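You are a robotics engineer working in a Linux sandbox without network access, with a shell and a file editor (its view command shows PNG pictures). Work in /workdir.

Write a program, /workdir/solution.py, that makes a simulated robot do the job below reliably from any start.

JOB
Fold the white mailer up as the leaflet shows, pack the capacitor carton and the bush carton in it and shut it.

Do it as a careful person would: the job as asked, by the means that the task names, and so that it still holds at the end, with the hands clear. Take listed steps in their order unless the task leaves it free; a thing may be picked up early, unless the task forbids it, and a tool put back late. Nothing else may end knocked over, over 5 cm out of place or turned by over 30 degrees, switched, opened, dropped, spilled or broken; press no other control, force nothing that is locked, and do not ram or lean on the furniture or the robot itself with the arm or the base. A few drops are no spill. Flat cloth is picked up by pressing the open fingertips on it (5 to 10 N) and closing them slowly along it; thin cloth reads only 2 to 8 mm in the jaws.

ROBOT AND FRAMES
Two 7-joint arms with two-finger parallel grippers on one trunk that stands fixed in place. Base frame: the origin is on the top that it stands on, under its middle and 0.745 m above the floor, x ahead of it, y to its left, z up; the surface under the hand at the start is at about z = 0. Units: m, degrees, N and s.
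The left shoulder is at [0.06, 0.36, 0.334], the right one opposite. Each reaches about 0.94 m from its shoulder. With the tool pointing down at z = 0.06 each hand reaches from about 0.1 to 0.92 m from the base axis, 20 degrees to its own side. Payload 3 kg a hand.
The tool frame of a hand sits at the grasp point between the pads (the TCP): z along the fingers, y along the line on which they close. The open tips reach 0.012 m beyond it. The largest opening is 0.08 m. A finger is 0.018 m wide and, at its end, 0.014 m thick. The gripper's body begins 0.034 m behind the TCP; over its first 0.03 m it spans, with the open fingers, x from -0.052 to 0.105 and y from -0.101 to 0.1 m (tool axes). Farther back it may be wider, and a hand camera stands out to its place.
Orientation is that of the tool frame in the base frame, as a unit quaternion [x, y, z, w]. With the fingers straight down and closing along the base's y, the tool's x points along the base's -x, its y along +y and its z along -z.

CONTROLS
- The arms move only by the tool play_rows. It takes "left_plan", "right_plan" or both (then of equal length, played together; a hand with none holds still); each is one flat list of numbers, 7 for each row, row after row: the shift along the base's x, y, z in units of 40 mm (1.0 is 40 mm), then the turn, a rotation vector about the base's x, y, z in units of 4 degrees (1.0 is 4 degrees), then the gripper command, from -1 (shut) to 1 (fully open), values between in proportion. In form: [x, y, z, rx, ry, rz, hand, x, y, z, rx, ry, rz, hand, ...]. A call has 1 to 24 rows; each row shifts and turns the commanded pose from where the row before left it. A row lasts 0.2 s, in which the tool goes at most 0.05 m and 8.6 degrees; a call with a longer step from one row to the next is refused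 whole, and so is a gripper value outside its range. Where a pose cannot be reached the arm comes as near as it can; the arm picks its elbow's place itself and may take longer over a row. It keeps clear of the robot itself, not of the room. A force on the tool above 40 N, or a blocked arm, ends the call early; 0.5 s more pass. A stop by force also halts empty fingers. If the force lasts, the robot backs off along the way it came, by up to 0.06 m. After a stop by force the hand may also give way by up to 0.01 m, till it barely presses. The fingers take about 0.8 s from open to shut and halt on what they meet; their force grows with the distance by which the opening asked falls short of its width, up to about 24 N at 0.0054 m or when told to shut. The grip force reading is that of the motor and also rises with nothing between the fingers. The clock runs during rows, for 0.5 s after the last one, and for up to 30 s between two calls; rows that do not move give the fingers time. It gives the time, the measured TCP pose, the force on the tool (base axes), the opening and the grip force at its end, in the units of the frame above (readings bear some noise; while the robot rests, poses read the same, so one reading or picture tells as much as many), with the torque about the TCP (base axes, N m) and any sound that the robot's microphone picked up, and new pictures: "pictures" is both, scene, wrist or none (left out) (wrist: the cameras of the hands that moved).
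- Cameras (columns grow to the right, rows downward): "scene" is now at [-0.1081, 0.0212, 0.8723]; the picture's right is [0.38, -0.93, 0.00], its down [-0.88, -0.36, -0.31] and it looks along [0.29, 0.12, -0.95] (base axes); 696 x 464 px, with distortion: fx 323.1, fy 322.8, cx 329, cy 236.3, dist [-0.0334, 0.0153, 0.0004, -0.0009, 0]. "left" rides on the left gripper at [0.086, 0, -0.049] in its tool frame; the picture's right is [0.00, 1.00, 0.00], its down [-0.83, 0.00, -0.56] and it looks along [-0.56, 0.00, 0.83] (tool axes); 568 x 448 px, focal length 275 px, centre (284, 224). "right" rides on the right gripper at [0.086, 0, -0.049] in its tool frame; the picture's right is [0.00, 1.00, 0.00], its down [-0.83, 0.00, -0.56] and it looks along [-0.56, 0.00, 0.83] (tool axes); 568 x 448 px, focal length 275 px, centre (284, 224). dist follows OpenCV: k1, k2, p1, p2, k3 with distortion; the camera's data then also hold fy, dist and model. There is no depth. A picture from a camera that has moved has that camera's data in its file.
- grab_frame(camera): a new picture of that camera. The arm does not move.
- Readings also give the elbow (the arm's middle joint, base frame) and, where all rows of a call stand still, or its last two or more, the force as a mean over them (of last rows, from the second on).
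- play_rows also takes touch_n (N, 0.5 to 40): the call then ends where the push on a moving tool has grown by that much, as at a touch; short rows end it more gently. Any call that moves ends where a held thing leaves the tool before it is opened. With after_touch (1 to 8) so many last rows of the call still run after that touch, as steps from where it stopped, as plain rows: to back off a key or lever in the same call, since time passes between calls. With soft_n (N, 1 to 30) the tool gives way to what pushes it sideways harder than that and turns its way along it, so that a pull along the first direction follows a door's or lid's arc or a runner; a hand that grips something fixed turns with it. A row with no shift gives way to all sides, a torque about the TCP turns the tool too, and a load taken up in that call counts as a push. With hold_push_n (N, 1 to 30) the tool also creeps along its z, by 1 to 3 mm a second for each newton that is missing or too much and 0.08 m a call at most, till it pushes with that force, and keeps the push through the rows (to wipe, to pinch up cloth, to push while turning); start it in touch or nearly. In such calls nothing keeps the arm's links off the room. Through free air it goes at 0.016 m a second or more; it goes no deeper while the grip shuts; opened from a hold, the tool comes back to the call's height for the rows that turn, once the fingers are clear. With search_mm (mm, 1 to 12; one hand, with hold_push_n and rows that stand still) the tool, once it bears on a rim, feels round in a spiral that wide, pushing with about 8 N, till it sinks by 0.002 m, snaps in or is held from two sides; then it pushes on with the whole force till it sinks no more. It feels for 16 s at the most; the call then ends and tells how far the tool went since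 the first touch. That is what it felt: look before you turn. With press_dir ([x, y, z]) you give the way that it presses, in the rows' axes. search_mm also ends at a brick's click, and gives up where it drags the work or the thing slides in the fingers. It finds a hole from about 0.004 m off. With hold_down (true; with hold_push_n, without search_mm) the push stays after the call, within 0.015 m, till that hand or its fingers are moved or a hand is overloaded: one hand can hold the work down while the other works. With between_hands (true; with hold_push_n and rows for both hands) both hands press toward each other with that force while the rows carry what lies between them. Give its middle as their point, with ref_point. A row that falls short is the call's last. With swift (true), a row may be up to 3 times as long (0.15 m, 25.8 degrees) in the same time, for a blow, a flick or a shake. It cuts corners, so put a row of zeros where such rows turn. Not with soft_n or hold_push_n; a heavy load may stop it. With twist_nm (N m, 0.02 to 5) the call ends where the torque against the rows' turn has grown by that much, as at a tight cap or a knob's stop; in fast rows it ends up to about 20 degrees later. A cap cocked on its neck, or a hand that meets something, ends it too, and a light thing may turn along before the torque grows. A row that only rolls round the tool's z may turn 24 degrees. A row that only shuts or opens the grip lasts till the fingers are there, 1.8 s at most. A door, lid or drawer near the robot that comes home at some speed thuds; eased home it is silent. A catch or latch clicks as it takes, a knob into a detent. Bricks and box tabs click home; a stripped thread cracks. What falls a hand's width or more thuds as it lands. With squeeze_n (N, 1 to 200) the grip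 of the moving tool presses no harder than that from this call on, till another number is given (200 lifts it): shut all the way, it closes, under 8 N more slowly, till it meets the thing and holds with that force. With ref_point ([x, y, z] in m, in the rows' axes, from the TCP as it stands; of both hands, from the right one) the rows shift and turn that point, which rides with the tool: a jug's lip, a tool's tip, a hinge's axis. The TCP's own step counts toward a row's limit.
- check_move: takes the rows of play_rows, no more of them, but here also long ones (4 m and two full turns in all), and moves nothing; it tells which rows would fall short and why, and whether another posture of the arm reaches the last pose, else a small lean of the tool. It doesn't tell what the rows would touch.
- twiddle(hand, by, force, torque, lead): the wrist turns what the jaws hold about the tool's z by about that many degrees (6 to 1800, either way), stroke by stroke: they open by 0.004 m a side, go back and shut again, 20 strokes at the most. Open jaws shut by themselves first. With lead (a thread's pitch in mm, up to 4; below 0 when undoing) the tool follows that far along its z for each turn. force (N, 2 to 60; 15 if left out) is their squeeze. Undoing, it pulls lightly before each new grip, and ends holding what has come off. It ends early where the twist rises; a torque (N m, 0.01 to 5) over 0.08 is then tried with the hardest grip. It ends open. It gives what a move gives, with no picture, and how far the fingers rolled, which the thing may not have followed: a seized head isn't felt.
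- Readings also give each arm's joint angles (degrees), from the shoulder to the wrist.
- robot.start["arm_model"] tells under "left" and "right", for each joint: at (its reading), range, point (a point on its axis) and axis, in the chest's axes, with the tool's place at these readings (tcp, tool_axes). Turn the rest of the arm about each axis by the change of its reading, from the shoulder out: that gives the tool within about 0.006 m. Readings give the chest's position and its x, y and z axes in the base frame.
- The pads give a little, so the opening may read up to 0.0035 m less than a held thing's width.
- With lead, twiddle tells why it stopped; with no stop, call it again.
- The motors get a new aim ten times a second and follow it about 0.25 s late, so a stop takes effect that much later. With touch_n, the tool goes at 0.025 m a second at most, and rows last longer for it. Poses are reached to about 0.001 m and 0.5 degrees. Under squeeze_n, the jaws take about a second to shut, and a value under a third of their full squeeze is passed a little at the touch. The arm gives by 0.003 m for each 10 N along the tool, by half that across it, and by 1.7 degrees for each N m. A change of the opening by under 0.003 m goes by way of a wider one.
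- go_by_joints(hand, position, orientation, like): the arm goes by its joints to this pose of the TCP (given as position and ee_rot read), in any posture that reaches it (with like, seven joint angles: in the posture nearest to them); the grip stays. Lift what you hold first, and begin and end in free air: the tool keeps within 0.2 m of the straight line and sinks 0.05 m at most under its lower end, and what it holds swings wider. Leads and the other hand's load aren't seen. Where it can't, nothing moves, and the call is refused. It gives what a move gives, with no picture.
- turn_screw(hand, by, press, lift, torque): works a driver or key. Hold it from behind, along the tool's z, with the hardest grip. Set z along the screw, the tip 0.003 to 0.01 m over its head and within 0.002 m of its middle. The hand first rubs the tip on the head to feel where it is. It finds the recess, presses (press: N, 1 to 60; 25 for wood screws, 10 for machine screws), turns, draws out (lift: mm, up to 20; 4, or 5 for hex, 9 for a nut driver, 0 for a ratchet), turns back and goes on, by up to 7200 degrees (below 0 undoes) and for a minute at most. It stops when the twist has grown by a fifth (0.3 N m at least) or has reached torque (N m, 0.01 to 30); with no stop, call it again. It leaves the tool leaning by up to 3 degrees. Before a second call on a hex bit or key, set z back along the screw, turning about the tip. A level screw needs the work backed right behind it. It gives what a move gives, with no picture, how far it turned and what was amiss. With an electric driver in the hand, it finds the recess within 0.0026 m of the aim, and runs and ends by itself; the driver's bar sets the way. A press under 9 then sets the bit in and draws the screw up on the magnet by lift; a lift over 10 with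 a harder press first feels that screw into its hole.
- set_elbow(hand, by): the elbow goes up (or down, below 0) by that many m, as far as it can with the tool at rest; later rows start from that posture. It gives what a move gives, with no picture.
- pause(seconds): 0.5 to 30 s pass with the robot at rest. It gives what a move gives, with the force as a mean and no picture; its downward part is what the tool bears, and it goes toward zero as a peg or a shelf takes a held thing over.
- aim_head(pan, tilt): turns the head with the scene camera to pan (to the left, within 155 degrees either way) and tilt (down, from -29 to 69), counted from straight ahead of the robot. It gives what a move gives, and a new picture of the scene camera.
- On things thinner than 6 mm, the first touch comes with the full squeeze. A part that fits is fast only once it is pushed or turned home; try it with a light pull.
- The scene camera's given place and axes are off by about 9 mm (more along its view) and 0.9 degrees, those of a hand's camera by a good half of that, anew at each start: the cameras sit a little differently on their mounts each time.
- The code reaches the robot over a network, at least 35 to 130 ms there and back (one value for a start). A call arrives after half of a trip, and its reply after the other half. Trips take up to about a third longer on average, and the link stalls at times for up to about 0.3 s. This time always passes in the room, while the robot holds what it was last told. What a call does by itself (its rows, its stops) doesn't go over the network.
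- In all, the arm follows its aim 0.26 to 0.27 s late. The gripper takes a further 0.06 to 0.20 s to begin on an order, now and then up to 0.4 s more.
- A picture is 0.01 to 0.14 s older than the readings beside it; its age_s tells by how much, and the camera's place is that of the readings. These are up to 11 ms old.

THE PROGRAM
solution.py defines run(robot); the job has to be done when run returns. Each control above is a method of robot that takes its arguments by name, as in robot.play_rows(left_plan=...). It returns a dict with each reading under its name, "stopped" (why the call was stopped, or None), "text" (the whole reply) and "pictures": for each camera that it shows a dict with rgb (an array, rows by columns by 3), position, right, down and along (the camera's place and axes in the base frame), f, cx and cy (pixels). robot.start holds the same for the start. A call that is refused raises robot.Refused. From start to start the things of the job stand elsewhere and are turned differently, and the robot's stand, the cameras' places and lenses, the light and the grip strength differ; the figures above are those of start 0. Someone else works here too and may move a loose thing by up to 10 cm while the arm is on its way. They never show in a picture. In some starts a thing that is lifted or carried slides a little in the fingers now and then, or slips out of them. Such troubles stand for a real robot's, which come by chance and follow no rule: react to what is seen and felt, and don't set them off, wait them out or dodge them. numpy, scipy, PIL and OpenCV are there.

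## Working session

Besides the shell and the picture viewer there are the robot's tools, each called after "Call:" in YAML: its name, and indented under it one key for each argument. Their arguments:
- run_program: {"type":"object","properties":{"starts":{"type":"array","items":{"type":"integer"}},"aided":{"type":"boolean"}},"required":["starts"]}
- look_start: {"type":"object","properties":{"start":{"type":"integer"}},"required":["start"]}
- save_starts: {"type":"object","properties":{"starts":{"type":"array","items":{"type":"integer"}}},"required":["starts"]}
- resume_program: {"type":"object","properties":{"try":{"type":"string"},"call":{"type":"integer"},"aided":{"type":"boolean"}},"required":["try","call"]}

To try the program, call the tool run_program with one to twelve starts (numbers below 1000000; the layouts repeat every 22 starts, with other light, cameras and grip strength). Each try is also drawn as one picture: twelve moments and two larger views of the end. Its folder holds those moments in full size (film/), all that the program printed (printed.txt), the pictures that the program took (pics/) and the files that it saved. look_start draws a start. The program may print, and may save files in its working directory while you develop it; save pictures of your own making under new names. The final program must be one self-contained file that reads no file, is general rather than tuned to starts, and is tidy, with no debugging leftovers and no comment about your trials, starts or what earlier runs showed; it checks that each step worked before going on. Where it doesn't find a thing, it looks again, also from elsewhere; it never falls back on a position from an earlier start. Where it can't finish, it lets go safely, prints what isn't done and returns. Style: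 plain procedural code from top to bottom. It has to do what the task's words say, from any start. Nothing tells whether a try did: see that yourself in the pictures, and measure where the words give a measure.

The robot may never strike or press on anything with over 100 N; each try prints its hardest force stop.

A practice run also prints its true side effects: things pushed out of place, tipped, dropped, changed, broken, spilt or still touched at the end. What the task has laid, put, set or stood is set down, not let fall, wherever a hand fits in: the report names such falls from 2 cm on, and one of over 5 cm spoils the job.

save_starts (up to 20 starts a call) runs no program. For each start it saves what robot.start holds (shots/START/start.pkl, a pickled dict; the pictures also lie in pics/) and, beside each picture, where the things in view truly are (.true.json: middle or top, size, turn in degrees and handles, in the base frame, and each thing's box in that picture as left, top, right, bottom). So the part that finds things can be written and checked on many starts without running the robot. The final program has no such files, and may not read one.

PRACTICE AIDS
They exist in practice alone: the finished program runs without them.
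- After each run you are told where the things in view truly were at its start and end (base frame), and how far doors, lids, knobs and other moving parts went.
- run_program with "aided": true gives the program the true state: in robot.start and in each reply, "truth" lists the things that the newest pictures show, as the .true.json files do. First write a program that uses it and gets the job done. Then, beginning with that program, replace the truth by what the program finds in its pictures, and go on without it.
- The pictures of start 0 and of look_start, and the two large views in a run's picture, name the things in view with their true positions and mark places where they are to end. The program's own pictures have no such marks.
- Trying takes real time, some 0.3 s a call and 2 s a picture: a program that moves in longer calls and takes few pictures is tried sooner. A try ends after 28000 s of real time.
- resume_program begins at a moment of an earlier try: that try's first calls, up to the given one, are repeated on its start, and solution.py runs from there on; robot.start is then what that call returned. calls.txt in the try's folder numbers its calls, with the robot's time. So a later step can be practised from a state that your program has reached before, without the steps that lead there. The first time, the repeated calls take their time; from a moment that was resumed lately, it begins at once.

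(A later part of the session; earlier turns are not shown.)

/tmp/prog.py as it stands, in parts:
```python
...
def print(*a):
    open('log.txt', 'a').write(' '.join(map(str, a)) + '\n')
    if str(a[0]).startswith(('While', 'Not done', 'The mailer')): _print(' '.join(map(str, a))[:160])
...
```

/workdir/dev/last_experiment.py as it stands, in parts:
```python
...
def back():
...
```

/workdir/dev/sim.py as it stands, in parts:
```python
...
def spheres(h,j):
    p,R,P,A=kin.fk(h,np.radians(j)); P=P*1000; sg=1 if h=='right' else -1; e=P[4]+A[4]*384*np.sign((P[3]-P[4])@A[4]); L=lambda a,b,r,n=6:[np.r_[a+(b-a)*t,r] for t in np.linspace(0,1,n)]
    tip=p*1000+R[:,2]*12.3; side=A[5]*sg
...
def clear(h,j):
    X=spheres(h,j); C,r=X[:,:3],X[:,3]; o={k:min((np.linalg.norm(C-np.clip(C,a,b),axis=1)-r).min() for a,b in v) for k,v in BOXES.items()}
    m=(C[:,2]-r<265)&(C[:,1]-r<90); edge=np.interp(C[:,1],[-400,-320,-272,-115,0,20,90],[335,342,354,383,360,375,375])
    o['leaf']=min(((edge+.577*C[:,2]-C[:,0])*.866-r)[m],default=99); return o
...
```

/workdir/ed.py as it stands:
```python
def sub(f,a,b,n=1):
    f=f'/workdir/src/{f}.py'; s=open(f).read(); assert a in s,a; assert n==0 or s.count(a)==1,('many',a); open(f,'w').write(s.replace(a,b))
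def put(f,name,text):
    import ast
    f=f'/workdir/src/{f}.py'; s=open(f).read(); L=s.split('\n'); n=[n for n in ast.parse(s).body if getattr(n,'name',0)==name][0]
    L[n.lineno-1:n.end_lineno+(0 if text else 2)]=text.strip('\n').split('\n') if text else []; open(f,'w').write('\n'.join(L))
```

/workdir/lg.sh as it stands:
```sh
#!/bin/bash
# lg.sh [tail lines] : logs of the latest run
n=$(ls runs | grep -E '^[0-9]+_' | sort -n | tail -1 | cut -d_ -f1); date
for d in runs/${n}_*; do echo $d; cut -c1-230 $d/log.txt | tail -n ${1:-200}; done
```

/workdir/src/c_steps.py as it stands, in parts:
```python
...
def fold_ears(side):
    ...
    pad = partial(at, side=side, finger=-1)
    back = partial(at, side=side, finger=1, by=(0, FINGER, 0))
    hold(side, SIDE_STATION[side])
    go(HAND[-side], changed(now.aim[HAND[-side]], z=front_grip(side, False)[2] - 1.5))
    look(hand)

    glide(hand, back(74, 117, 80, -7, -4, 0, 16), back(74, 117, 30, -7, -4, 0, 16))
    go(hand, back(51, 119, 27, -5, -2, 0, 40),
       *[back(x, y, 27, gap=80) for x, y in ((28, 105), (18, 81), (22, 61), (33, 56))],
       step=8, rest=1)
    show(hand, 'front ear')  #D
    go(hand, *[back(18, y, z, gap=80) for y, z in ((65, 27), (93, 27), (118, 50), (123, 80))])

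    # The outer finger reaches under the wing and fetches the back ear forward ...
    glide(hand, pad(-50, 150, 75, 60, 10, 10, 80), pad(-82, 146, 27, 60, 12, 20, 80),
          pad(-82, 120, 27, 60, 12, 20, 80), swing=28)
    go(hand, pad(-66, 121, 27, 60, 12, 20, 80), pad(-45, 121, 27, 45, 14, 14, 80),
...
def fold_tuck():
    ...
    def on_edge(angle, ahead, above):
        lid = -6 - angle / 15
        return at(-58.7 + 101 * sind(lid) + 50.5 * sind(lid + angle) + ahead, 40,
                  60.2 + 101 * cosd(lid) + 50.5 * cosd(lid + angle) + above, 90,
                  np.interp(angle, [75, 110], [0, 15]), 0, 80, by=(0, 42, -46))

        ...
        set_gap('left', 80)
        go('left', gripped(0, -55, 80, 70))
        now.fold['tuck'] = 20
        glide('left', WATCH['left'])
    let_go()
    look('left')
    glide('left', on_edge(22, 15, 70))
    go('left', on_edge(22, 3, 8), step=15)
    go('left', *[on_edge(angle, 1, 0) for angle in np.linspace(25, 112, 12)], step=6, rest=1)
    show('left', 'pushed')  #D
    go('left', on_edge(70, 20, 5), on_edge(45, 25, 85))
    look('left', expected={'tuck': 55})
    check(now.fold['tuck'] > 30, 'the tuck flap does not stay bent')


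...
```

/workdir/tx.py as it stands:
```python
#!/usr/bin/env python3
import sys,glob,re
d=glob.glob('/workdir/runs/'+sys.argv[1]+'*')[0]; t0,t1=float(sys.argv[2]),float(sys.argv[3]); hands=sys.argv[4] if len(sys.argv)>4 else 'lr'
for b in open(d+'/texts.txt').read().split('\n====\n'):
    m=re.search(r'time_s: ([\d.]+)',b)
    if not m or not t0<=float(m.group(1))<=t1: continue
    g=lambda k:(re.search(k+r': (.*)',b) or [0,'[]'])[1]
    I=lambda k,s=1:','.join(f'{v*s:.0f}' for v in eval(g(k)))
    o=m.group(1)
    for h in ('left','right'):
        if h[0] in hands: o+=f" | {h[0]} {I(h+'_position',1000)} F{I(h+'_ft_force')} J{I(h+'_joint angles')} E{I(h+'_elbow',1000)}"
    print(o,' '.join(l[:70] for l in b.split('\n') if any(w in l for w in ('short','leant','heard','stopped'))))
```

Call:
resume_program:
  try: "116_start14"
  call: 250
  aided: true

```text
start 14: the program ran to its end; ended at 1114 s after 453 calls; force stops 0; side effects: spares mailer back is still touched; spares mailer lid is still touched; spares mailer flap is still touched; picture: runs/123_start14/film.png
truly, at the start (base frame, m): white mailer middle [0.283, -0.33, 0.002], turned 83.0 degrees; capacitor carton middle [0.321, -0.609, 0.009], turned -71.0 degrees; white mailer inside top [0.279, -0.329, 0.003], turned 83.0 degrees; bush carton middle [0.257, -0.694, 0.009], turned -164.0 degrees; yellow t-shirt middle [0.039, -0.758, 0.032], its own corners (two of the hem, then the upper outer ends) [[0.06, -0.815, 0.001], [0.013, -0.765, 0.001], [0.049, -0.652, 0.004], [0.075, -0.73, 0.001]], the middle of its top edge [0.072, -0.743, 0.059], 18% lying open; white mailer right front ear middle [0.376, -0.233, 0.002], turned to -0.0 degrees (shut 90.0, open 0.0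); green shorts middle [-0.251, -0.714, 0.031], its own corners (two of the hem, then the upper outer ends) [[-0.288, -0.683, 0.001], [-0.325, -0.78, 0.002], [-0.134, -0.78, 0.002], [-0.209, -0.661, 0.002]], the middle of its top edge [-0.15, -0.628, 0.001], 22% lying open; white mailer right inner wall middle [0.306, -0.148, 0.002], turned to 0.0 degrees (shut 90.0, open 0.0); white mailer right wall top middle [0.302, -0.18, 0.002], turned to 0.0 degrees (shut 90.0, open 0.0); white mailer left inner wall middle [0.259, -0.511, 0.002], turned to 0.0 degrees (shut 90.0, open 0.0); white mailer right outer wall middle [0.298, -0.213, 0.002], turned to -0.0 degrees (shut 90.0, open 0.0); white mailer left wall top middle [0.263, -0.479, 0.002], turned to 0.0 degrees (shut 90.0, open 0.0); white mailer left back ear middle [0.189, -0.427, 0.002], turned to 0.0 degrees (shut 90.0, open 0.0); white mailer front wall middle [0.364, -0.34, 0.002], turned to 0.0 degrees (shut 90.0, open 0.0)
truly, at the end (base frame, m): white mailer middle [0.133, 0.022, 0.002], turned 61.0 degrees; capacitor carton middle [0.099, 0.003, 0.012], turned -29.0 degrees; white mailer inside top [0.129, 0.024, 0.003], turned 61.0 degrees; bush carton middle [0.127, 0.06, 0.012], turned -29.0 degrees; white mailer tuck flap middle [0.178, -0.003, 0.103], turned to 65.5 degrees (shut 90.0, open 0.0); white mailer front wall middle [0.182, -0.005, 0.031], turned to 83.1 degrees (shut 90.0, open 0.0); white mailer left front ear middle [0.121, -0.068, 0.032], turned to 89.4 degrees (shut 90.0, open 0.0); white mailer left lid wing middle [0.097, -0.042, 0.071], turned to 98.9 degrees (shut 90.0, open 0.0); white mailer left wall top middle [0.092, -0.053, 0.061], turned to 82.3 degrees (shut 90.0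, open 0.0); white mailer left inner wall middle [0.094, -0.049, 0.032], turned to 96.9 degrees (shut 90.0, open 0.0); white mailer left outer wall middle [0.09, -0.055, 0.031], turned to 89.5 degrees (shut 90.0, open 0.0); white mailer lid middle [0.122, 0.028, 0.089], turned to 58.6 degrees (shut 90.0, open 0.0); white mailer right front ear middle [0.203, 0.081, 0.032], turned to 89.4 degrees (shut 90.0, open 0.0); white mailer right lid wing middle [0.168, 0.087, 0.071], turned to 99.0 degrees (shut 90.0, open 0.0); white mailer right wall top middle [0.174, 0.097, 0.061], turned to 79.2 degrees (shut 90.0, open 0.0); white mailer right inner wall middle [0.172, 0.093, 0.033], turned to 100.0 degrees (shut 90.0, open 0.0)
truly, parts that move: white mailer right front ear turns from 90 (shut) to 0 (open) degrees: -0 at the start, -0 to 159.6 on the way, 89.4 at the end; white mailer right inner wall turns from 90 (shut) to 0 (open) degrees: 0 at the start, 0 to 134.5 on the way, 100 at the end; white mailer right wall top turns from 90 (shut) to 0 (open) degrees: 0 at the start, -2.1 to 81.9 on the way, 79.2 at the end; white mailer left inner wall turns from 90 (shut) to 0 (open) degrees: 0 at the start, 0 to 136.1 on the way, 96.9 at the end; white mailer right outer wall turns from 90 (shut) to 0 (open) degrees: -0 at the start, -0.2 to 90.5 on the way, 89.6 at the end; white mailer left wall top turns from 90 (shut) to 0 (open) degrees: 0 at the start, -2.3 to 88.9 on the way, 82.3 at the end; white mailer left back ear turns from 90 (shut) to 0 (open) degrees: 0 at the start, 0 to 156.1 on the way, 89.4 at the end; white mailer front wall turns from 90 (shut) to 0 (open) degrees: 0 at the start, 0 to 86 on the way, 83.1 at the end
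While shutting the lid: the right hand did not get hold of the card
While shutting the lid: stopped in row 4 (right hand): the force on the tool changed by as much as was asked; the commanded pose now lies on the row's line, as
```

```bash
cd /workdir; ./lg.sh 200 | tail -n +20 | grep -v "ear \|held\|push \|lifted\|curl" | cut -c1-150
```

```text
  flattened l -3,79,18 F -0,1,26 w24 t+=71 i+=91 @109,-17,0 t0 J 75,13,-2,168,-30,-1,-77 
  gap 9.5 10.2 l -3,85,21 F -0,-2,-0 w10 t+=59 i+=120 @109,-17,0 t0 J 77,12,-4,170,-30,-2,-77 
   !! ['heard: click, click']
  pressed 10.0 l -3,85,16 F -0,1,18 w10 t+=82 i+=98 @109,-17,0 t0 J 78,13,-6,170,-31,-3,-77 
11 folding the right ears t 611.0 box [231. -46.   0.]
   !! ['the right forearm leant on something, up to 10 N']
   !! ['the right forearm leant on something, up to 9 N']
12 raising the right wall t 689.5 box [198.  32.  16.]
  pulled r 27,-87,109 F 1,-1,-4 w3 fe-=89 be-=89 o-=85 t-=-2 i-=13 @198,31,16 t3 J 2,-4,59,158,-5,30,-130 
13 rolling the right wall in t 740.0 box [199.  31.  16.]
  rolled r 0,-86,95 F -0,-1,0 w20 fe-=89 be-=89 o-=88 t-=6 i-=48 @197,31,16 t2 J 16,-4,49,164,5,20,-144 
  astride r -3,-73,26 F -0,1,1 w36 o-=90 t-=9 i-=136 @198,31,16 t1 J 32,16,21,159,-44,8,-99 
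  flattened r -2,-78,16 F 1,3,18 w23 t-=89 i-=75 @199,32,17 t0 J 33,18,19,158,-50,8,-96 
  gap 9.5 10.0 r -2,-85,22 F -0,2,-1 w10 t-=68 i-=112 @199,32,16 t0 J 31,17,20,159,-49,8,-97 
   !! ['heard: click, click']
  pressed 10.0 r -1,-84,16 F -1,2,19 w10 t-=84 i-=97 @199,32,17 t0 J 33,18,18,158,-51,7,-95 
14 packing the capacitor carton t 784.7 box [197.  33.  16.]
  gripped -71 0 r 474,-295,7 F 0,0,0 w40  @242,-56,-50 t0 J -41,18,-0,160,7,2,-158 
  in r 6,-27,18 F -0,0,0 w40  @242,-56,-50 t0 J 53,14,1,165,-23,0,-53 
15 packing the bush carton t 878.9 box [242. -56. -50.]
  gripped -164 0 r 499,-398,10 F -0,0,-0 w36  @242,-56,-50 t0 J -59,20,0,155,1,6,-76 
  in r 6,28,18 F 0,0,0 w36  @242,-56,-50 t0 J 40,18,10,156,-25,7,-55 
16 folding the right wing t 939.4 box [242. -56. -50.]
  wing 90 r -1,-74,111 F -1,-3,-1 w50 lid=4 w-=87 @228,17,0 t3 J 82,-5,-28,160,39,35,-98 
  wing 170 r -52,-88,100 F 1,-2,-1 w80 lid=-6 w-=172 @227,18,-1 t1 J 91,-4,-38,163,54,42,-179 
17 folding the left wing t 987.1 box [235. -30.   0.]
  wing 90 l -1,73,111 F -2,2,-0 w51 lid=3 w+=87 @222,-81,0 t2 J 105,4,-44,151,46,38,-98 
  wing 170 l -54,86,100 F 1,1,-1 w80 F=84 lid=-6 w+=172 @221,-82,1 t0 J 107,4,-45,154,63,46,-178 
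18 folding the tuck flap t 1036.4 box [235. -30.   0.]
  bent l -52,40,174 F 2,-2,-1 w2 tuck=48 @241,-35,-14 t0 J 73,3,-22,141,36,73,-72 
  pushed l -82,40,119 F 1,-1,5 w80 lid=62 tuck=116 @219,-31,-15 t47 J 72,-4,-4,158,20,37,-53 
19 shutting the lid t 1073.2 box [237. -35. -15.]
While shutting the lid: the right hand did not get hold of the card
  TROUBLE l -41,145,330 F 0,-0,-0 w80 tuck=71 @173,-9,-27 t0 J 54,-47,0,158,0,69,-51 
  TROUBLE r 58,-42,46 F 1,-0,2 w0  @173,-9,-27 t0 J -1,13,43,162,-15,13,-18 
19 shutting the lid t 1099.4 box [237. -35. -15.]
   !! ["stopped in row 4 (right hand): the force on the tool changed by as much as was asked; the commanded pose now lies on the row's line, as far al
While shutting the lid: stopped in row 4 (right hand): the force on the tool changed by as much as was asked; the commanded pose now lies on the row's
  TROUBLE l -4,139,330 F 0,-0,0 w80 lid=59 tuck=66 @133,22,-29 t0 J 54,-47,0,158,0,69,-51 
  TROUBLE r 60,-41,61 F 2,2,3 w39  @133,22,-29 t0 J -16,8,72,169,-3,10,-2 
```

```bash
cd /workdir && grep -n -B3 -A3 "leant" runs/123_start14/log.txt | cut -c1-150; ./tx.py 123_start14 611 690 r | grep -B3 -A2 leant | cut -c1-150; ./tx.py 123_start14 1055 1074 l | cut -c1-120; grep -n "tuck=" runs/10[3-9]_start0/printed.txt runs/110_start0/printed.txt | cut -c1-175 | head -48
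```

```text
22-  pressed 10.0 l -3,85,16 F -0,1,18 w10 t+=82 i+=98 @109,-17,0 t0 J 78,13,-6,170,-31,-3,-77 
23-11 folding the right ears t 611.0 box [231. -46.   0.]
24-  held l 55,67,26 F -0,0,-1 w3 t+=80 o-=1 @199,33,16 t1 J 28,13,16,171,-22,-7,-9 
25:   !! ['the right forearm leant on something, up to 10 N']
26-  front ear r 33,-110,27 F 0,0,1 w80 fe-=160 @198,33,15 t0 J 58,14,-1,162,4,4,-143 
27:   !! ['the right forearm leant on something, up to 9 N']
28-  back ear 1 r -19,-70,31 F -1,-2,1 w37 fe-=82 be-=88 @198,32,16 t0 J 0,23,50,163,-11,6,-132 
29-  back ear 2 r -39,-104,31 F 1,0,1 w80 be-=156 w-=-2 @197,32,15 t0 J 27,13,31,159,18,27,-147 
30-12 raising the right wall t 689.5 box [198.  32.  16.]
645.7 | r 322,-115,163 F0,2,1 J46,-14,-4,165,-4,28,-118 E67,-363,661 
647.2 | r 310,-80,92 F0,1,1 J51,3,-3,162,-9,11,-147 E129,-284,648 
648.3 | r 309,-80,43 F1,-0,-0 J59,15,-9,160,-0,2,-152 E153,-231,620 
652.5 | r 260,-65,39 F0,0,1 J58,14,-1,162,4,4,-143 E141,-229,620 the right forearm leant on something, up to 10 N
654.5 | r 264,-132,93 F-0,-1,0 J54,-6,-7,173,-3,12,-146 E98,-326,658 the right forearm leant on something, up to 9 N
655.8 | r 250,-121,90 F0,-0,0 J73,-5,-22,172,11,14,-136 E104,-322,653 
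657.2 | r 236,-110,87 F-0,0,-1 J93,-5,-39,171,25,16,-126 E110,-318,654 
1055.5 | l 255,45,242 F-0,1,-0 J58,-24,1,158,0,46,-47 E30,401,657 
1056.4 | l 256,45,242 F-1,1,0 J58,-24,1,158,0,46,-47 E30,401,657 
1057.8 | l 255,45,242 F-0,-1,-0 J58,-24,1,158,0,46,-47 E30,401,657 
1059.2 | l 255,45,242 F0,-0,0 J58,-24,1,158,0,46,-47 E30,401,657 
1060.5 | l 255,45,242 F-1,-0,0 J58,-24,1,158,0,46,-47 E30,401,657 
1061.9 | l 255,45,242 F0,0,-0 J58,-24,1,158,0,46,-47 E30,401,657 
1063.3 | l 255,45,242 F0,0,-0 J58,-24,1,158,0,46,-47 E30,401,657 
1064.6 | l 168,24,246 F-0,0,0 J71,-28,1,160,1,47,-32 E31,430,654 
1066.2 | l 156,27,184 F2,0,4 J71,-20,3,165,1,34,-31 E46,384,659 
1070.0 | l 175,22,131 F0,-1,5 J72,-4,-4,158,20,37,-53 E84,306,656 
1072.0 | l 192,16,253 F-0,-0,0 J70,-25,-1,157,-1,48,-34 E39,418,654 
1073.2 | l 255,46,242 F0,-0,0 J57,-24,1,158,1,46,-47 E33,404,656 
runs/103_start0/printed.txt:23:grip l [-60.1  39.7 177.9] e [ 0.8 -0.3 -1.1] F [ 0.1  0.  -0.2] w3 F=84 B=86 lid=2 tuck=-1 w=99 w=99 @[250. -29.   2.] 0 tilt 0 J [ 70 -19  -1 
runs/103_start0/printed.txt:24:bent l [-53.   39.1 173.3] e [ 0.3 -0.9  0.5] F [1.2 0.6 4.8] w3 F=83 B=86 lid=1 tuck=48 w=99 w=99 @[249. -30.   2.] 0 tilt 0 J [ 81  -1 -30 147
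runs/103_start0/printed.txt:25:open l [-54.3  39.9 179. ] e [ 0.1 -0.1 -0.1] F [-0.  -0.  -0.1] w80 F=83 B=86 lid=1 tuck=20 w=99 w=99 @[249. -29.   2.] 0 tilt 0
runs/103_start0/printed.txt:26:off l [-64.8  40.2 173.3] e [0.2 0.2 0.2] F [ 0.1  0.8 -0.7] w80 F=83 B=86 lid=1 tuck=20 w=99 w=99 @[249. -29.   2.] 0 tilt 0 J [ 75 -16  -5 161
runs/103_start0/printed.txt:28:112 l [-77.1  37.6 142. ] e [0. 0. 0.] F [-0.2  0.4  3.3] w80 F=82 B=82 lid=-2 tuck=71 w=99 w=99 @[250. -31.   2.] 0 tilt 0 J [ 76 -10  -5 162  
runs/103_start0/printed.txt:29:rest l [-54.2  42.2 208.8] e [-0.6  2.2  1.5] F [-0.3 -0.2 -0.4] w80 F=82 B=82 lid=1 tuck=36 w=99 w=99 @[251. -30.   2.] 0 tilt 0 J [ 73 -20  -5
runs/103_start0/printed.txt:31:above r [-84.1 -35.2 219.6] e [-1.  -0.5 -1.1] F [ 0.3  0.8 -0.5] w80 B=82 lid=1 tuck=36 w=99 w=99 @[172.  -2.   2.] 0 tilt 0 J [ 74 -30   5 164
runs/103_start0/printed.txt:32:30 r [-32.9 -33.3 163.4] e [-0.3  1.3  0.1] F [-0.2  0.4  1.8] w79 F=83 B=83 lid=12 tuck=98 w=98 w=99 @[171.  -1.   2.] 0 tilt 0 J [ 72 -16  -2 
runs/103_start0/printed.txt:34:creased r [ 30.7 -34.9  81.7] e [-0.1 -0.2  0.4] F [0.3 0.1 1.5] w80 F=83 B=91 lid=66 tuck=72 w=98 w=99 @[154.  -8.   2.] 11 tilt 0 J [  67    5
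runs/103_start0/printed.txt:36:rest r [ 21.9 -33.4 161.8] e [0.7 1.3 0. ] F [-0.5  0.5 -0.5] w80 F=83 B=91 lid=39 tuck=56 w=98 w=99 @[150.  -8.   2.] 12 tilt 0 J [ 66 -12  -5 
runs/103_start0/printed.txt:38:on r [ 25.6 -34.3 113.3] e [-0.6  0.4  0.5] F [ 0.1 -0.5  0.4] w80 F=83 B=91 lid=49 tuck=65 w=98 w=99 @[146.  -9.   2.] 12 tilt 0
runs/103_start0/printed.txt:40:foot r [ 27.  -35.1 112.2] e [ 0.9 -0.4 -0.6] F [ 2.6 -0.7  0.8] w80 F=83 B=91 lid=42 tuck=95 w=98 w=99 @[111. -12.   2.] 16 tilt 0 J [ 72  -7  
runs/103_start0/printed.txt:42:(42, 92) r [ 22.5 -34.8  97.9] e [ 1.4 -0.1 -0.9] F [ 2.3 -0.1  1.1] w80 F=83 B=91 lid=46 tuck=106 w=98 w=99 @[108. -16.   2.] 11 tilt 0
runs/103_start0/printed.txt:43:(41, 80, 18) r [ 20.8 -33.8  87.5] e [0.7 0.9 0.7] F [1.9 1.2 0.5] w80 F=83 B=91 lid=51 tuck=110 w=98 w=99 @[108. -16.   2.] 10 tilt 0
runs/103_start0/printed.txt:44:(43, 70, 20, -4) r [ 20.5 -35.5  76.6] e [-1.5 -0.7  1.4] F [1.4 0.4 4.3] w80 F=83 B=91 lid=62 tuck=112 w=98 w=99 @[108. -16.   2.] 10 tilt 0
runs/103_start0/printed.txt:46:(2, 72, 16, -12) r [ 24.6 -21.5  73.2] e [ 0.5 -1.   0.1] F [ 3.3 -3.2  6. ] w80 F=83 B=91 lid=74 tuck=98 w=98 w=99 @[107.  -7.   2.] 13 tilt 0 
runs/103_start0/printed.txt:48:(12, 68) r [ 33.4 -21.9  73.7] e [-1.1 -0.8  0.1] F [-1.7  0.5  4.2] w80 F=83 B=91 lid=80 tuck=96 w=98 w=99 @[113.  -8.   2.] 14 tilt 0 J [  75 
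runs/103_start0/printed.txt:50:(25, 61) r [ 45.2 -21.5  67.1] e [-2.3 -0.3  0.5] F [-1.9 -1.1  3.8] w80 F=83 B=91 lid=89 tuck=90 w=98 w=99 @[121.  -9.   2.] 16 tilt 0 J [  74 
runs/103_start0/printed.txt:51:end r [ 47.2 -21.4 105.5] e [-0.3 -0.3 -0.1] F [ 0.5  0.5 -0.1] w80 F=83 B=91 lid=90 tuck=89 w=98 w=99 @[122.  -9.   2.] 16 tilt 0
```

View /workdir/runs/123_start14/film.png

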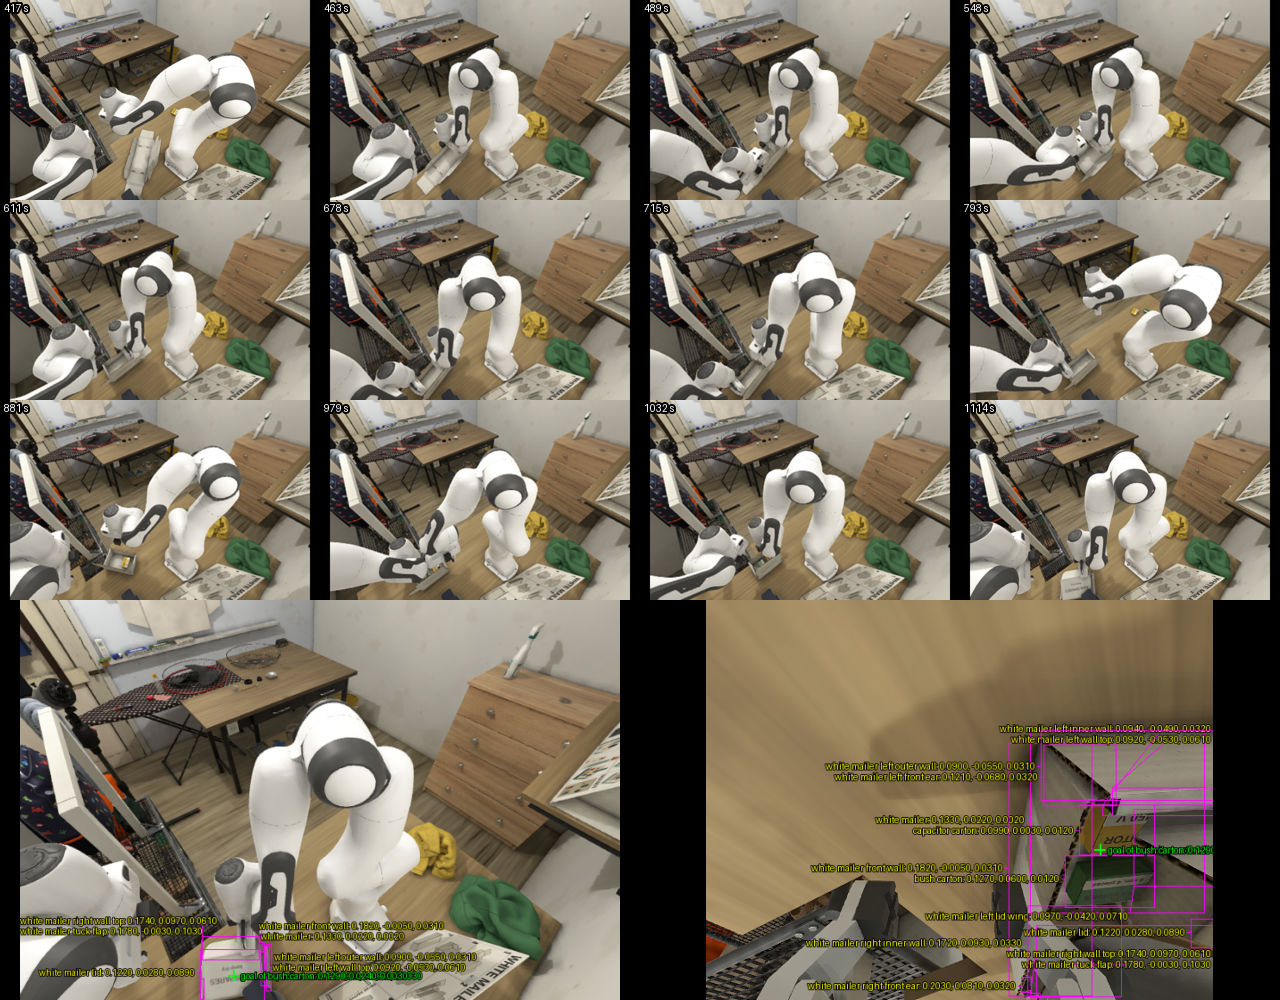

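```bash
cd /workdir && sed -n 26,28p runs/103_start0/printed.txt | cut -c1-220; tail -32 runs/103_start0/solution.py | cut -c1-260 | head -24; awk '/time_s: 652.5/,/====/' runs/123_start14/texts.txt | grep "position\|joint\|elbow"; grep -h "leant" runs/11[4-9]*/log.txt runs/12*/log.txt | sort | uniq -c; grep -n "def clear" -A22 dev/sim.py | cut -c1-220; grep -n "def spheres" -A16 dev/sim.py | cut -c1-220
```

```text
off l [-64.8  40.2 173.3] e [0.2 0.2 0.2] F [ 0.1  0.8 -0.7] w80 F=83 B=86 lid=1 tuck=20 w=99 w=99 @[249. -29.   2.] 0 tilt 0 J [ 75 -16  -5 161  -3  35 -17]
   !! ['stopped in row 20 (left hand): the force on the tool passed its limit at 52 N (the readings are from after the stop); the commanded pose is now the measured one']
112 l [-77.1  37.6 142. ] e [0. 0. 0.] F [-0.2  0.4  3.3] w80 F=82 B=82 lid=-2 tuck=71 w=99 w=99 @[250. -31.   2.] 0 tilt 0 J [ 76 -10  -5 162   3  28 -21]
    go(h,R(*T(55,60,30),25,9),R(*T(35,55,30),20,9),R(48,150),step=10,rest=1); sh(h,'rest',True)
    for w in ((48,125),(48,108),(42,92),(41,80),(44,70),(46,63)): go(h,R(*w),step=4,rest=1); sh(h,w)
    go(h,R(52,66),R(60,80),R(55,110),R(20,110),step=8); sh(h,'off'); go(h,R(30,61,15,9),step=4,rest=1); sh(h,'home',True); S['robot'].pause(seconds=20); go(h,R(22,100)); show(h,'end')
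def shut(h='right',V=1,x0=107,pre=1):
    s=SIDE[h]; sh=show if V else lambda *a:0; R=lambda x,z,lean=18,e=-9:B(x,0,z,0,lean,0,80,by=(e,0,0))
    glide(h,R(60,215,15),swing=0); go(h,R(-50,215,15,9)); sh(h,'above',True); A=lambda a,r,lean=20:R(-53+r*sind(a),60+r*cosd(a),lean,9)
    go(h,R(-46,172,15,9),A(10,104,15),A(30,106),step=7,rest=1); sh(h,30,True)
    go(h,A(50,109),A(70,112,25),A(86,114,30),step=7,rest=1); sh(h,'creased',True); S['robot'].pause(seconds=10)
    go(h,A(65,116),A(45,120),R(42,155),step=10,rest=1); sh(h,'rest',True)
    go(h,R(45,125),R(47,106),step=5,rest=1); sh(h,'on')
    carry(h,lambda:R(47,106),[(x0,0,0)]); sh(h,'foot',True)
    for w in ((42,92),(41,80),(44,70),(46,63)): go(h,R(*w),step=4,rest=1); sh(h,w)
    go(h,R(52,66),R(60,80),R(55,110),R(20,110,25),step=8); sh(h,'off'); go(h,R(36,61,18,9),step=4,rest=1); sh(h,'home',True); S['robot'].pause(seconds=20); go(h,R(42,100)); show(h,'end')
def shut(h='right',V=1,x0=107,pre=1):
    s=SIDE[h]; sh=show if V else lambda *a:0; R=lambda x,z,lx=18,ly=0:B(x,0,z,-45,lx,ly,80,by=(-9,-40,0)); L=lambda x,z,lx=12,ly=-17:B(x,-55,z,-45,lx,ly,80,by=(9,40,0))
    glide(h,R(60,215,15),swing=0); go(h,R(-62,215,15)); sh(h,'above',True); A=lambda a,r,lean=20:R(-65+r*sind(a),64+r*cosd(a),lean)
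    go(h,R(-58,176,15),A(10,104,15),A(30,106),step=7,rest=1); sh(h,30,True)
    go(h,A(50,109),A(70,112,22),A(86,116,25),step=7,rest=1); sh(h,'creased',True); S['robot'].pause(seconds=10)
    go(h,A(65,120),A(45,125),R(42,155),step=10,rest=1); sh(h,'rest',True)
    go(h,R(45,125),R(47,106),step=5,rest=1); sh(h,'on')
    carry(h,lambda:R(47,106),[(x0,0,0)]); sh(h,'foot',True)
    for w in ((42,92),(41,80,18),(43,70,20,-4)): go(h,R(*w),step=4,rest=1); sh(h,w)
    for w in ((2,72,16,-12),(12,68),(25,61)): go(h,L(*w),step=3,turn=2,rest=1); sh(h,w,True)
    S['robot'].pause(seconds=20); go(h,L(25,100)); show(h,'end')
left_position: [0.233, 0.1119, 0.0364]
left_joint angles: [29.1, 13.2, 15.2, 171.2, -21.4, -6.9, -9.2]
left_elbow: [0.1771, 0.2664, 0.6235]
right_position: [0.2602, -0.0646, 0.0392]
right_joint angles: [57.8, 13.6, -1.0, 161.7, 3.8, 4.5, -143.2]
right_elbow: [0.1412, -0.2294, 0.6205]
right joints allow a turn about the tool's z of: [310.0, -120.0]
chest position: [0.0, 0.0002, 0.334]
      4    !! ['the left wrist leant on something, up to 12 N']
      6    !! ['the left wrist leant on something, up to 13 N']
      1    !! ['the left wrist leant on something, up to 14 N']
      1    !! ['the left wrist leant on something, up to 18 N', 'stopped (left hand): the arm was blocked; the commanded pose is now the measured one']
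      1    !! ['the left wrist leant on something, up to 18 N', 'stopped in row 10 (left hand): the force on the tool passed its limit at 40 N (the readings are from after the stop); the commanded pose is now the measured one']
      1    !! ['the left wrist leant on something, up to 18 N']
      1    !! ['the left wrist leant on something, up to 22 N', 'stopped in row 11 (left hand): the arm was blocked; the commanded pose is now the measured one']
      1    !! ['the left wrist leant on something, up to 5 N']
      6    !! ['the left wrist leant on something, up to 8 N']
      1    !! ['the left wrist leant on something, up to 9 N']
      1    !! ['the right forearm leant on something, up to 10 N']
      1    !! ['the right forearm leant on something, up to 4 N']
      3    !! ['the right forearm leant on something, up to 5 N']
      1    !! ['the right forearm leant on something, up to 9 N']
      1    !! ['the right upper arm leant on something, up to 18 N', 'stopped (right hand): the arm was blocked (upper arm on something outside); the commanded pose is now the measured one']
      1    !! ['the right upper arm leant on something, up to 37 N', 'stopped (right hand): the arm was blocked (upper arm on something outside); the commanded pose is now the measured one']
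      1    !! ['the right upper arm leant on something, up to 42 N', 'stopped (right hand): the arm was blocked (upper arm on something outside); the commanded pose is now the measured one']
      1    !! ['the right upper arm leant on something, up to 44 N', 'stopped (right hand): the arm was blocked (upper arm on something outside); the commanded pose is now the measured one']
45:def clear(h,j):
46-    X=spheres(h,j); C,r=X[:,:3],X[:,3]; o={k:min((np.linalg.norm(C-np.clip(C,a,b),axis=1)-r).min() for a,b in v) for k,v in BOXES.items()}
47-    m=(C[:,2]-r<265)&(C[:,1]-r<90); edge=np.interp(C[:,1],[-400,-320,-272,-115,0,20,90],[335,342,354,383,360,375,375])
48-    o['leaf']=min(((edge+.577*C[:,2]-C[:,0])*.866-r)[m],default=99); return o
49-class Sim:
50-    class Refused(Exception): pass
51-    hide='tip./(front$|floor|.outer|.inner|.wing)|ear/.(outer|walltop|inner)'
52-    def __init__(s,box=(240,0,0),peaks={},hands=None):
53-        s.m,s.M=build(); s.d=d=mujoco.MjData(s.m); s.c={}; s.con={}; s.views=[]; s.sq={'left':24,'right':24}; s.j={'left':[0,0,0,130,0,50,-90],'right':[0,0,0,130,0,50,0]}; s.warn={}
54-        d.qpos[:3]=box[0]/1000,box[1]/1000,.0015; d.qpos[3:7]=np.roll(Rot.from_euler('z',box[2],degrees=True).as_quat(),1)
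55-        s.J=[s.m.joint(P[0]) for P in PAN[1:]]; s.qa=np.array([j.qposadr[0] for j in s.J]); s.ji=np.array([j.id for j in s.J]); s.My=np.array([P[4]*0.78e-3 for P in PAN[1:]])
56-        s.peak=np.radians([peaks.get(P[0],10) for P in PAN[1:]]); s.crease(); d.qpos[s.qa]=s.m.qpos_spring[s.qa]
57-        for h,y in (('left',.3),('right',-.38)): s.put(h,np.array([.48,y,.34]),Rot.from_euler('z',90 if y>0 else -180,degrees=True).as_matrix()@np.diag([1.,-1,-1]),.08)
58-        s.start=s.reply(); s.warn={}
59-    def save(s,f): pickle.dump((s.d.qpos,s.peak,s.c,s.j),open(f'/tmp/{f}.pk','wb'))
60-    def load(s,f): s.d.qpos[:],s.peak,s.c,s.j=pickle.load(open(f'/tmp/{f}.pk','rb')); s.crease(); mujoco.mj_forward(s.m,s.d); s.start=s.reply(); return s
61-    def arm(s,h,p,R):
62-        s.j[h],e,P=kin.ik(h,p,R,s.j[h]); j=s.j[h]; W=lambda k,v:s.warn.__setitem__(k,max(v,s.warn.get(k,0))); t=h[0].upper()
63-        if e>1e-3: W(t+'-SHORT',e*1000)
64-        if j[3]>172.5: W(t+'j4',j[3])
65-        if j[5]<-27: W(t+'j6-',-j[5])
66-        if abs(j[4])>75: W(t+'j5',abs(j[4]))
67-        for k,v in clear(h,j).items():
40:def spheres(h,j):
41-    p,R,P,A=kin.fk(h,np.radians(j)); P=P*1000; sg=1 if h=='right' else -1; e=P[4]+A[4]*384*np.sign((P[3]-P[4])@A[4]); L=lambda a,b,r,n=6:[np.r_[a+(b-a)*t,r] for t in np.linspace(0,1,n)]
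42-    tip=p*1000+R[:,2]*12.3; side=A[5]*sg
43-    out=L(P[1],P[2],60)+L(P[3]-55*A[3],P[3]+55*A[3],56,3)+L(e,(e+P[4])/2,58)+L((e+P[4])/2+70*side,P[4]+95*side,30)+L(P[4],P[4]+80*side,52,3)+L(tip-R[:,2]*125,tip-R[:,2]*258,44,4)
44-    return np.array(out+[np.r_[tip+R@v,0] for k in ('body','block','cam') for v in HAND[k]]+[np.r_[tip+R@[36*np.cos(a),36*np.sin(a),-301],4] for a in np.arange(16)*np.pi/8]+[np.r_[tip,9]])
45-def clear(h,j):
46-    X=spheres(h,j); C,r=X[:,:3],X[:,3]; o={k:min((np.linalg.norm(C-np.clip(C,a,b),axis=1)-r).min() for a,b in v) for k,v in BOXES.items()}
47-    m=(C[:,2]-r<265)&(C[:,1]-r<90); edge=np.interp(C[:,1],[-400,-320,-272,-115,0,20,90],[335,342,354,383,360,375,375])
48-    o['leaf']=min(((edge+.577*C[:,2]-C[:,0])*.866-r)[m],default=99); return o
49-class Sim:
50-    class Refused(Exception): pass
51-    hide='tip./(front$|floor|.outer|.inner|.wing)|ear/.(outer|walltop|inner)'
52-    def __init__(s,box=(240,0,0),peaks={},hands=None):
53-        s.m,s.M=build(); s.d=d=mujoco.MjData(s.m); s.c={}; s.con={}; s.views=[]; s.sq={'left':24,'right':24}; s.j={'left':[0,0,0,130,0,50,-90],'right':[0,0,0,130,0,50,0]}; s.warn={}
54-        d.qpos[:3]=box[0]/1000,box[1]/1000,.0015; d.qpos[3:7]=np.roll(Rot.from_euler('z',box[2],degrees=True).as_quat(),1)
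55-        s.J=[s.m.joint(P[0]) for P in PAN[1:]]; s.qa=np.array([j.qposadr[0] for j in s.J]); s.ji=np.array([j.id for j in s.J]); s.My=np.array([P[4]*0.78e-3 for P in PAN[1:]])
56-        s.peak=np.radians([peaks.get(P[0],10) for P in PAN[1:]]); s.crease(); d.qpos[s.qa]=s.m.qpos_spring[s.qa]
```

```bash
cd /workdir && cat > /tmp/aa.py <<'EOF'
import sys,re,glob,numpy as np
sys.path.insert(0,'dev'); import sim
def aa(jl,jr):
    A=sim.spheres('left',jl)[:28];B=sim.spheres('right',jr)[:28]
    d=np.linalg.norm(A[:,None,:3]-B[None,:,:3],axis=2)-A[:,None,3]-B[None,:,3]; i=np.unravel_index(d.argmin(),d.shape); return round(d.min()),[int(k) for k in i]
if __name__=='__main__':
  for f in sys.argv[2:]:
    for b in open(f+'/texts.txt').read().split('===='):
        m=re.search(r'time_s: ([\d.]+).*left_joint angles: (\[.*?\]).*right_joint angles: (\[.*?\])',b,re.S)
        if m:
            d=aa(eval(m[2]),eval(m[3]))
            if d[0]<int(sys.argv[1]) or 'forearm leant' in b: print(f[5:],m[1],d,np.round(eval(m[2])[:6]).astype(int),np.round(eval(m[3])[:6]).astype(int),'LEANT' if 'leant' in b else '')
EOF
python3 /tmp/aa.py 6 runs/123_start14 runs/122_start14 runs/118*| head -50; grep -l "forearm leant" runs/*/log.txt
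```

```text
123_start14 652.5 (102, [24, 24]) [ 29  13  15 171 -21  -7] [ 58  14  -1 162   4   4] LEANT
123_start14 654.5 (174, [25, 24]) [ 29  13  15 171 -21  -7] [ 54  -6  -7 173  -3  12] LEANT
122_start14 423.8 (3, [27, 23]) [ 26   8  41 144   0  28] [ 38 -27   0 162   0  45] 
118_start14 423.7 (5, [27, 23]) [ 25   8  42 145   1  28] [ 38 -27   0 162   0  45] 
runs/115_start1/log.txt
runs/115_start3/log.txt
runs/115_start5/log.txt
runs/115_start7/log.txt
runs/123_start14/log.txt
```

```bash
cd /workdir && python3 - <<'EOF'
import re,glob,numpy as np,sys
sys.path.insert(0,'dev'); import sim
for f in sorted(glob.glob('runs/*/texts.txt')):
    for b in open(f).read().split('===='):
        if 'forearm leant' in b:
            h=re.search(r'the (\w+) forearm leant on something, up to (\d+)',b); j=eval(re.search(h[1]+r'_joint angles: (\[.*?\])',b)[1]); o='left' if h[1]=='right' else 'right'
            X=sim.spheres(h[1],j)
            print(f[5:16],h[1],h[2],np.round(j).astype(int),re.search(h[1]+r'_position: (\[.*?\])',b)[1],'other',re.search(o+r'_position: (\[.*?\])',b)[1],'bulge',X[23,:3].round(),{k:round(v) for k,v in sim.clear(h[1],j).items() if v<40})
EOF
grep -n "^BOXES" dev/sim.py | cut -c1-500; ls runs/123_start14/film
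```

```text
076_start0/ left 27 [-42  64  70 145 -29  43 -25] [0.2753, 0.0217, 0.0966] other [0.3909, -0.2986, 0.1426] bulge [321. 136. 301.] {'pole': -52, 'shelf': -31, 'leaf': 12}
099_start0/ right 33 [  37    7   12  164   -9    9 -113] [0.2799, -0.0874, 0.0664] other [0.4301, 0.2598, 0.3421] bulge [ 165. -119.  273.] {}
101_start0/ left 6 [ 13  36  40 132 -38  27 -51] [0.3112, -0.0731, 0.0377] other [0.3701, -0.3303, 0.1627] bulge [243.  11. 251.] {'pole': -27, 'leaf': -4}
101_start0/ right 21 [  96   10  -22  168   53    4 -114] [0.2124, -0.1022, 0.0471] other [0.4303, 0.2605, 0.342] bulge [101. -60. 254.] {'post': 35}
110_start0/ right 5 [  19   20   32  167   47   -8 -199] [0.2756, -0.1582, 0.0165] other [0.2652, 0.0861, 0.037] bulge [192. -95. 231.] {'leaf': 22}
110_start0/ right 8 [  32    3   20  171   37    5 -186] [0.2734, -0.1465, 0.065] other [0.2651, 0.0853, 0.037] bulge [ 174. -108.  279.] {}
115_start1/ right 5 [ 139   40 -122  167   47   48  -26] [0.3747, -0.3203, 0.1816] other [0.2458, -0.0013, 0.1298] bulge [ 330. -209.  388.] {'leaf': 38}
115_start3/ right 5 [ 139   39 -123  167   46   48  -26] [0.3755, -0.3214, 0.1837] other [0.2455, -0.0012, 0.1303] bulge [ 330. -212.  391.] {'leaf': 38}
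115_start5/ right 4 [ 141   38 -124  167   45   46  -24] [0.3752, -0.32, 0.1824] other [0.314, -0.0152, 0.1299] bulge [ 327. -211.  390.] {'leaf': 38}
115_start7/ right 5 [ 140   39 -123  167   46   47  -25] [0.3748, -0.3206, 0.1827] other [0.2444, -0.0134, 0.13] bulge [ 329. -211.  389.] {'leaf': 38}
123_start14 right 10 [  58   14   -1  162    4    4 -143] [0.2602, -0.0646, 0.0392] other [0.233, 0.1119, 0.0364] bulge [143. -88. 246.] {}
123_start14 right 9 [  54   -6   -7  173   -3   12 -146] [0.2636, -0.1322, 0.093] other [0.2331, 0.1119, 0.0364] bulge [ 146. -149.  300.] {}
39:BOXES={'pole':[((365,138,-99),(900,178,530)),((415,88,-99),(900,128,530)),((415,188,-99),(900,228,530)),((-900,-578,-99),(-65,-538,530))],'shelf':[((440,400,-99),(900,900,900))],'post':[((-22,-22,0),(22,22,900))],'shirt':[((230,190,0),(400,400,60))]}
00_417s.png
01_463s.png
02_489s.png
03_548s.png
04_611s.png
05_678s.png
06_715s.png
07_793s.png
08_881s.png
09_979s.png
10_1032s.png
11_1114s.png
```

```bash
cd /workdir && python3 - <<'EOF'
from ed import *
sub('c_steps',"*[back(x, y, 27, gap=80) for x, y in ((28, 105), (18, 81), (22, 61), (33, 56))],","*[back(x, y, 27, lean_y=(105 - y) / 10, gap=80)\n         for x, y in ((28, 105), (18, 81), (22, 61), (33, 56))],")
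sub('c_steps',"lid = -6 - angle / 15","lid = np.interp(angle, [22, 36, 100], [-6, 3, 7])     # leaning back, it would tip the mailer")
sub('c_steps',"np.interp(angle, [75, 110], [0, 15])","np.interp(angle, [65, 100], [0, 23])")
sub('c_steps',"np.linspace(25, 112, 12)","np.linspace(25, 100, 12)")
EOF
cat > dev/vw.py <<'EOF'
import pickle,glob,sys,cv2,numpy as np
def load(f):
    v=pickle.load(open(f,'rb')); v['pic']['rgb']=cv2.imdecode(v['pic']['rgb'],1); v['file']=f; return v
def sheet(ims,path,cols=4,w=400):
    ims=[cv2.resize(i,(w,w*448//568),interpolation=cv2.INTER_AREA) for i in ims]; ims+=[ims[0]*0]*(-len(ims)%cols)
    cv2.imwrite(path,np.vstack([np.hstack(ims[i:i+cols]) for i in range(0,len(ims),cols)])[...,::-1])
if __name__=='__main__':
    o=[]
    for f in sys.argv[1:]:
        v=load(f); i=v['pic']['rgb'].copy(); cv2.putText(i,f[-7:-4]+' '+v['camera'][0]+' '+v['step'],(5,22),0,.7,(255,0,255),2); o.append(i)
    sheet(o,'/tmp/sheet.png',5,390)
EOF
for d in runs/11[4-9]* runs/12*; do echo -n "${d#runs/}:$(ls $d/v*.pkl | wc -l) "; done; python3 dev/vw.py runs/123_start14/v0{0[1-9],[123]?,40}.pkl 2>&1 | tail -1
```

```text
114_start0:25 114_start1:17 114_start3:10 114_start7:18 115_start1:23 115_start3:29 115_start4:20 115_start5:31 115_start7:25 116_start14:28 116_start19:12 116_start4:37 116_start7:33 117_start14:3 118_start14:10 119_start14:13 120_start14:12 121_start14:11 122_start14:17 123_start14:38 FileNotFoundError: [Errno 2] No such file or directory: 'runs/123_start14/v040.pkl'
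```

View /tmp/sheet.png

```text
The path /tmp/sheet.png does not exist. Please provide a valid path.
```

```bash
cd /workdir && python3 dev/vw.py $(ls runs/123_start14/v*.pkl | sed -n '3,37p'); cp /tmp/sheet.png /tmp/sheet1.png; python3 dev/vw.py $(ls runs/116_start4/v*.pkl | sed -n '1,35p')
```

```text
(no output)
```

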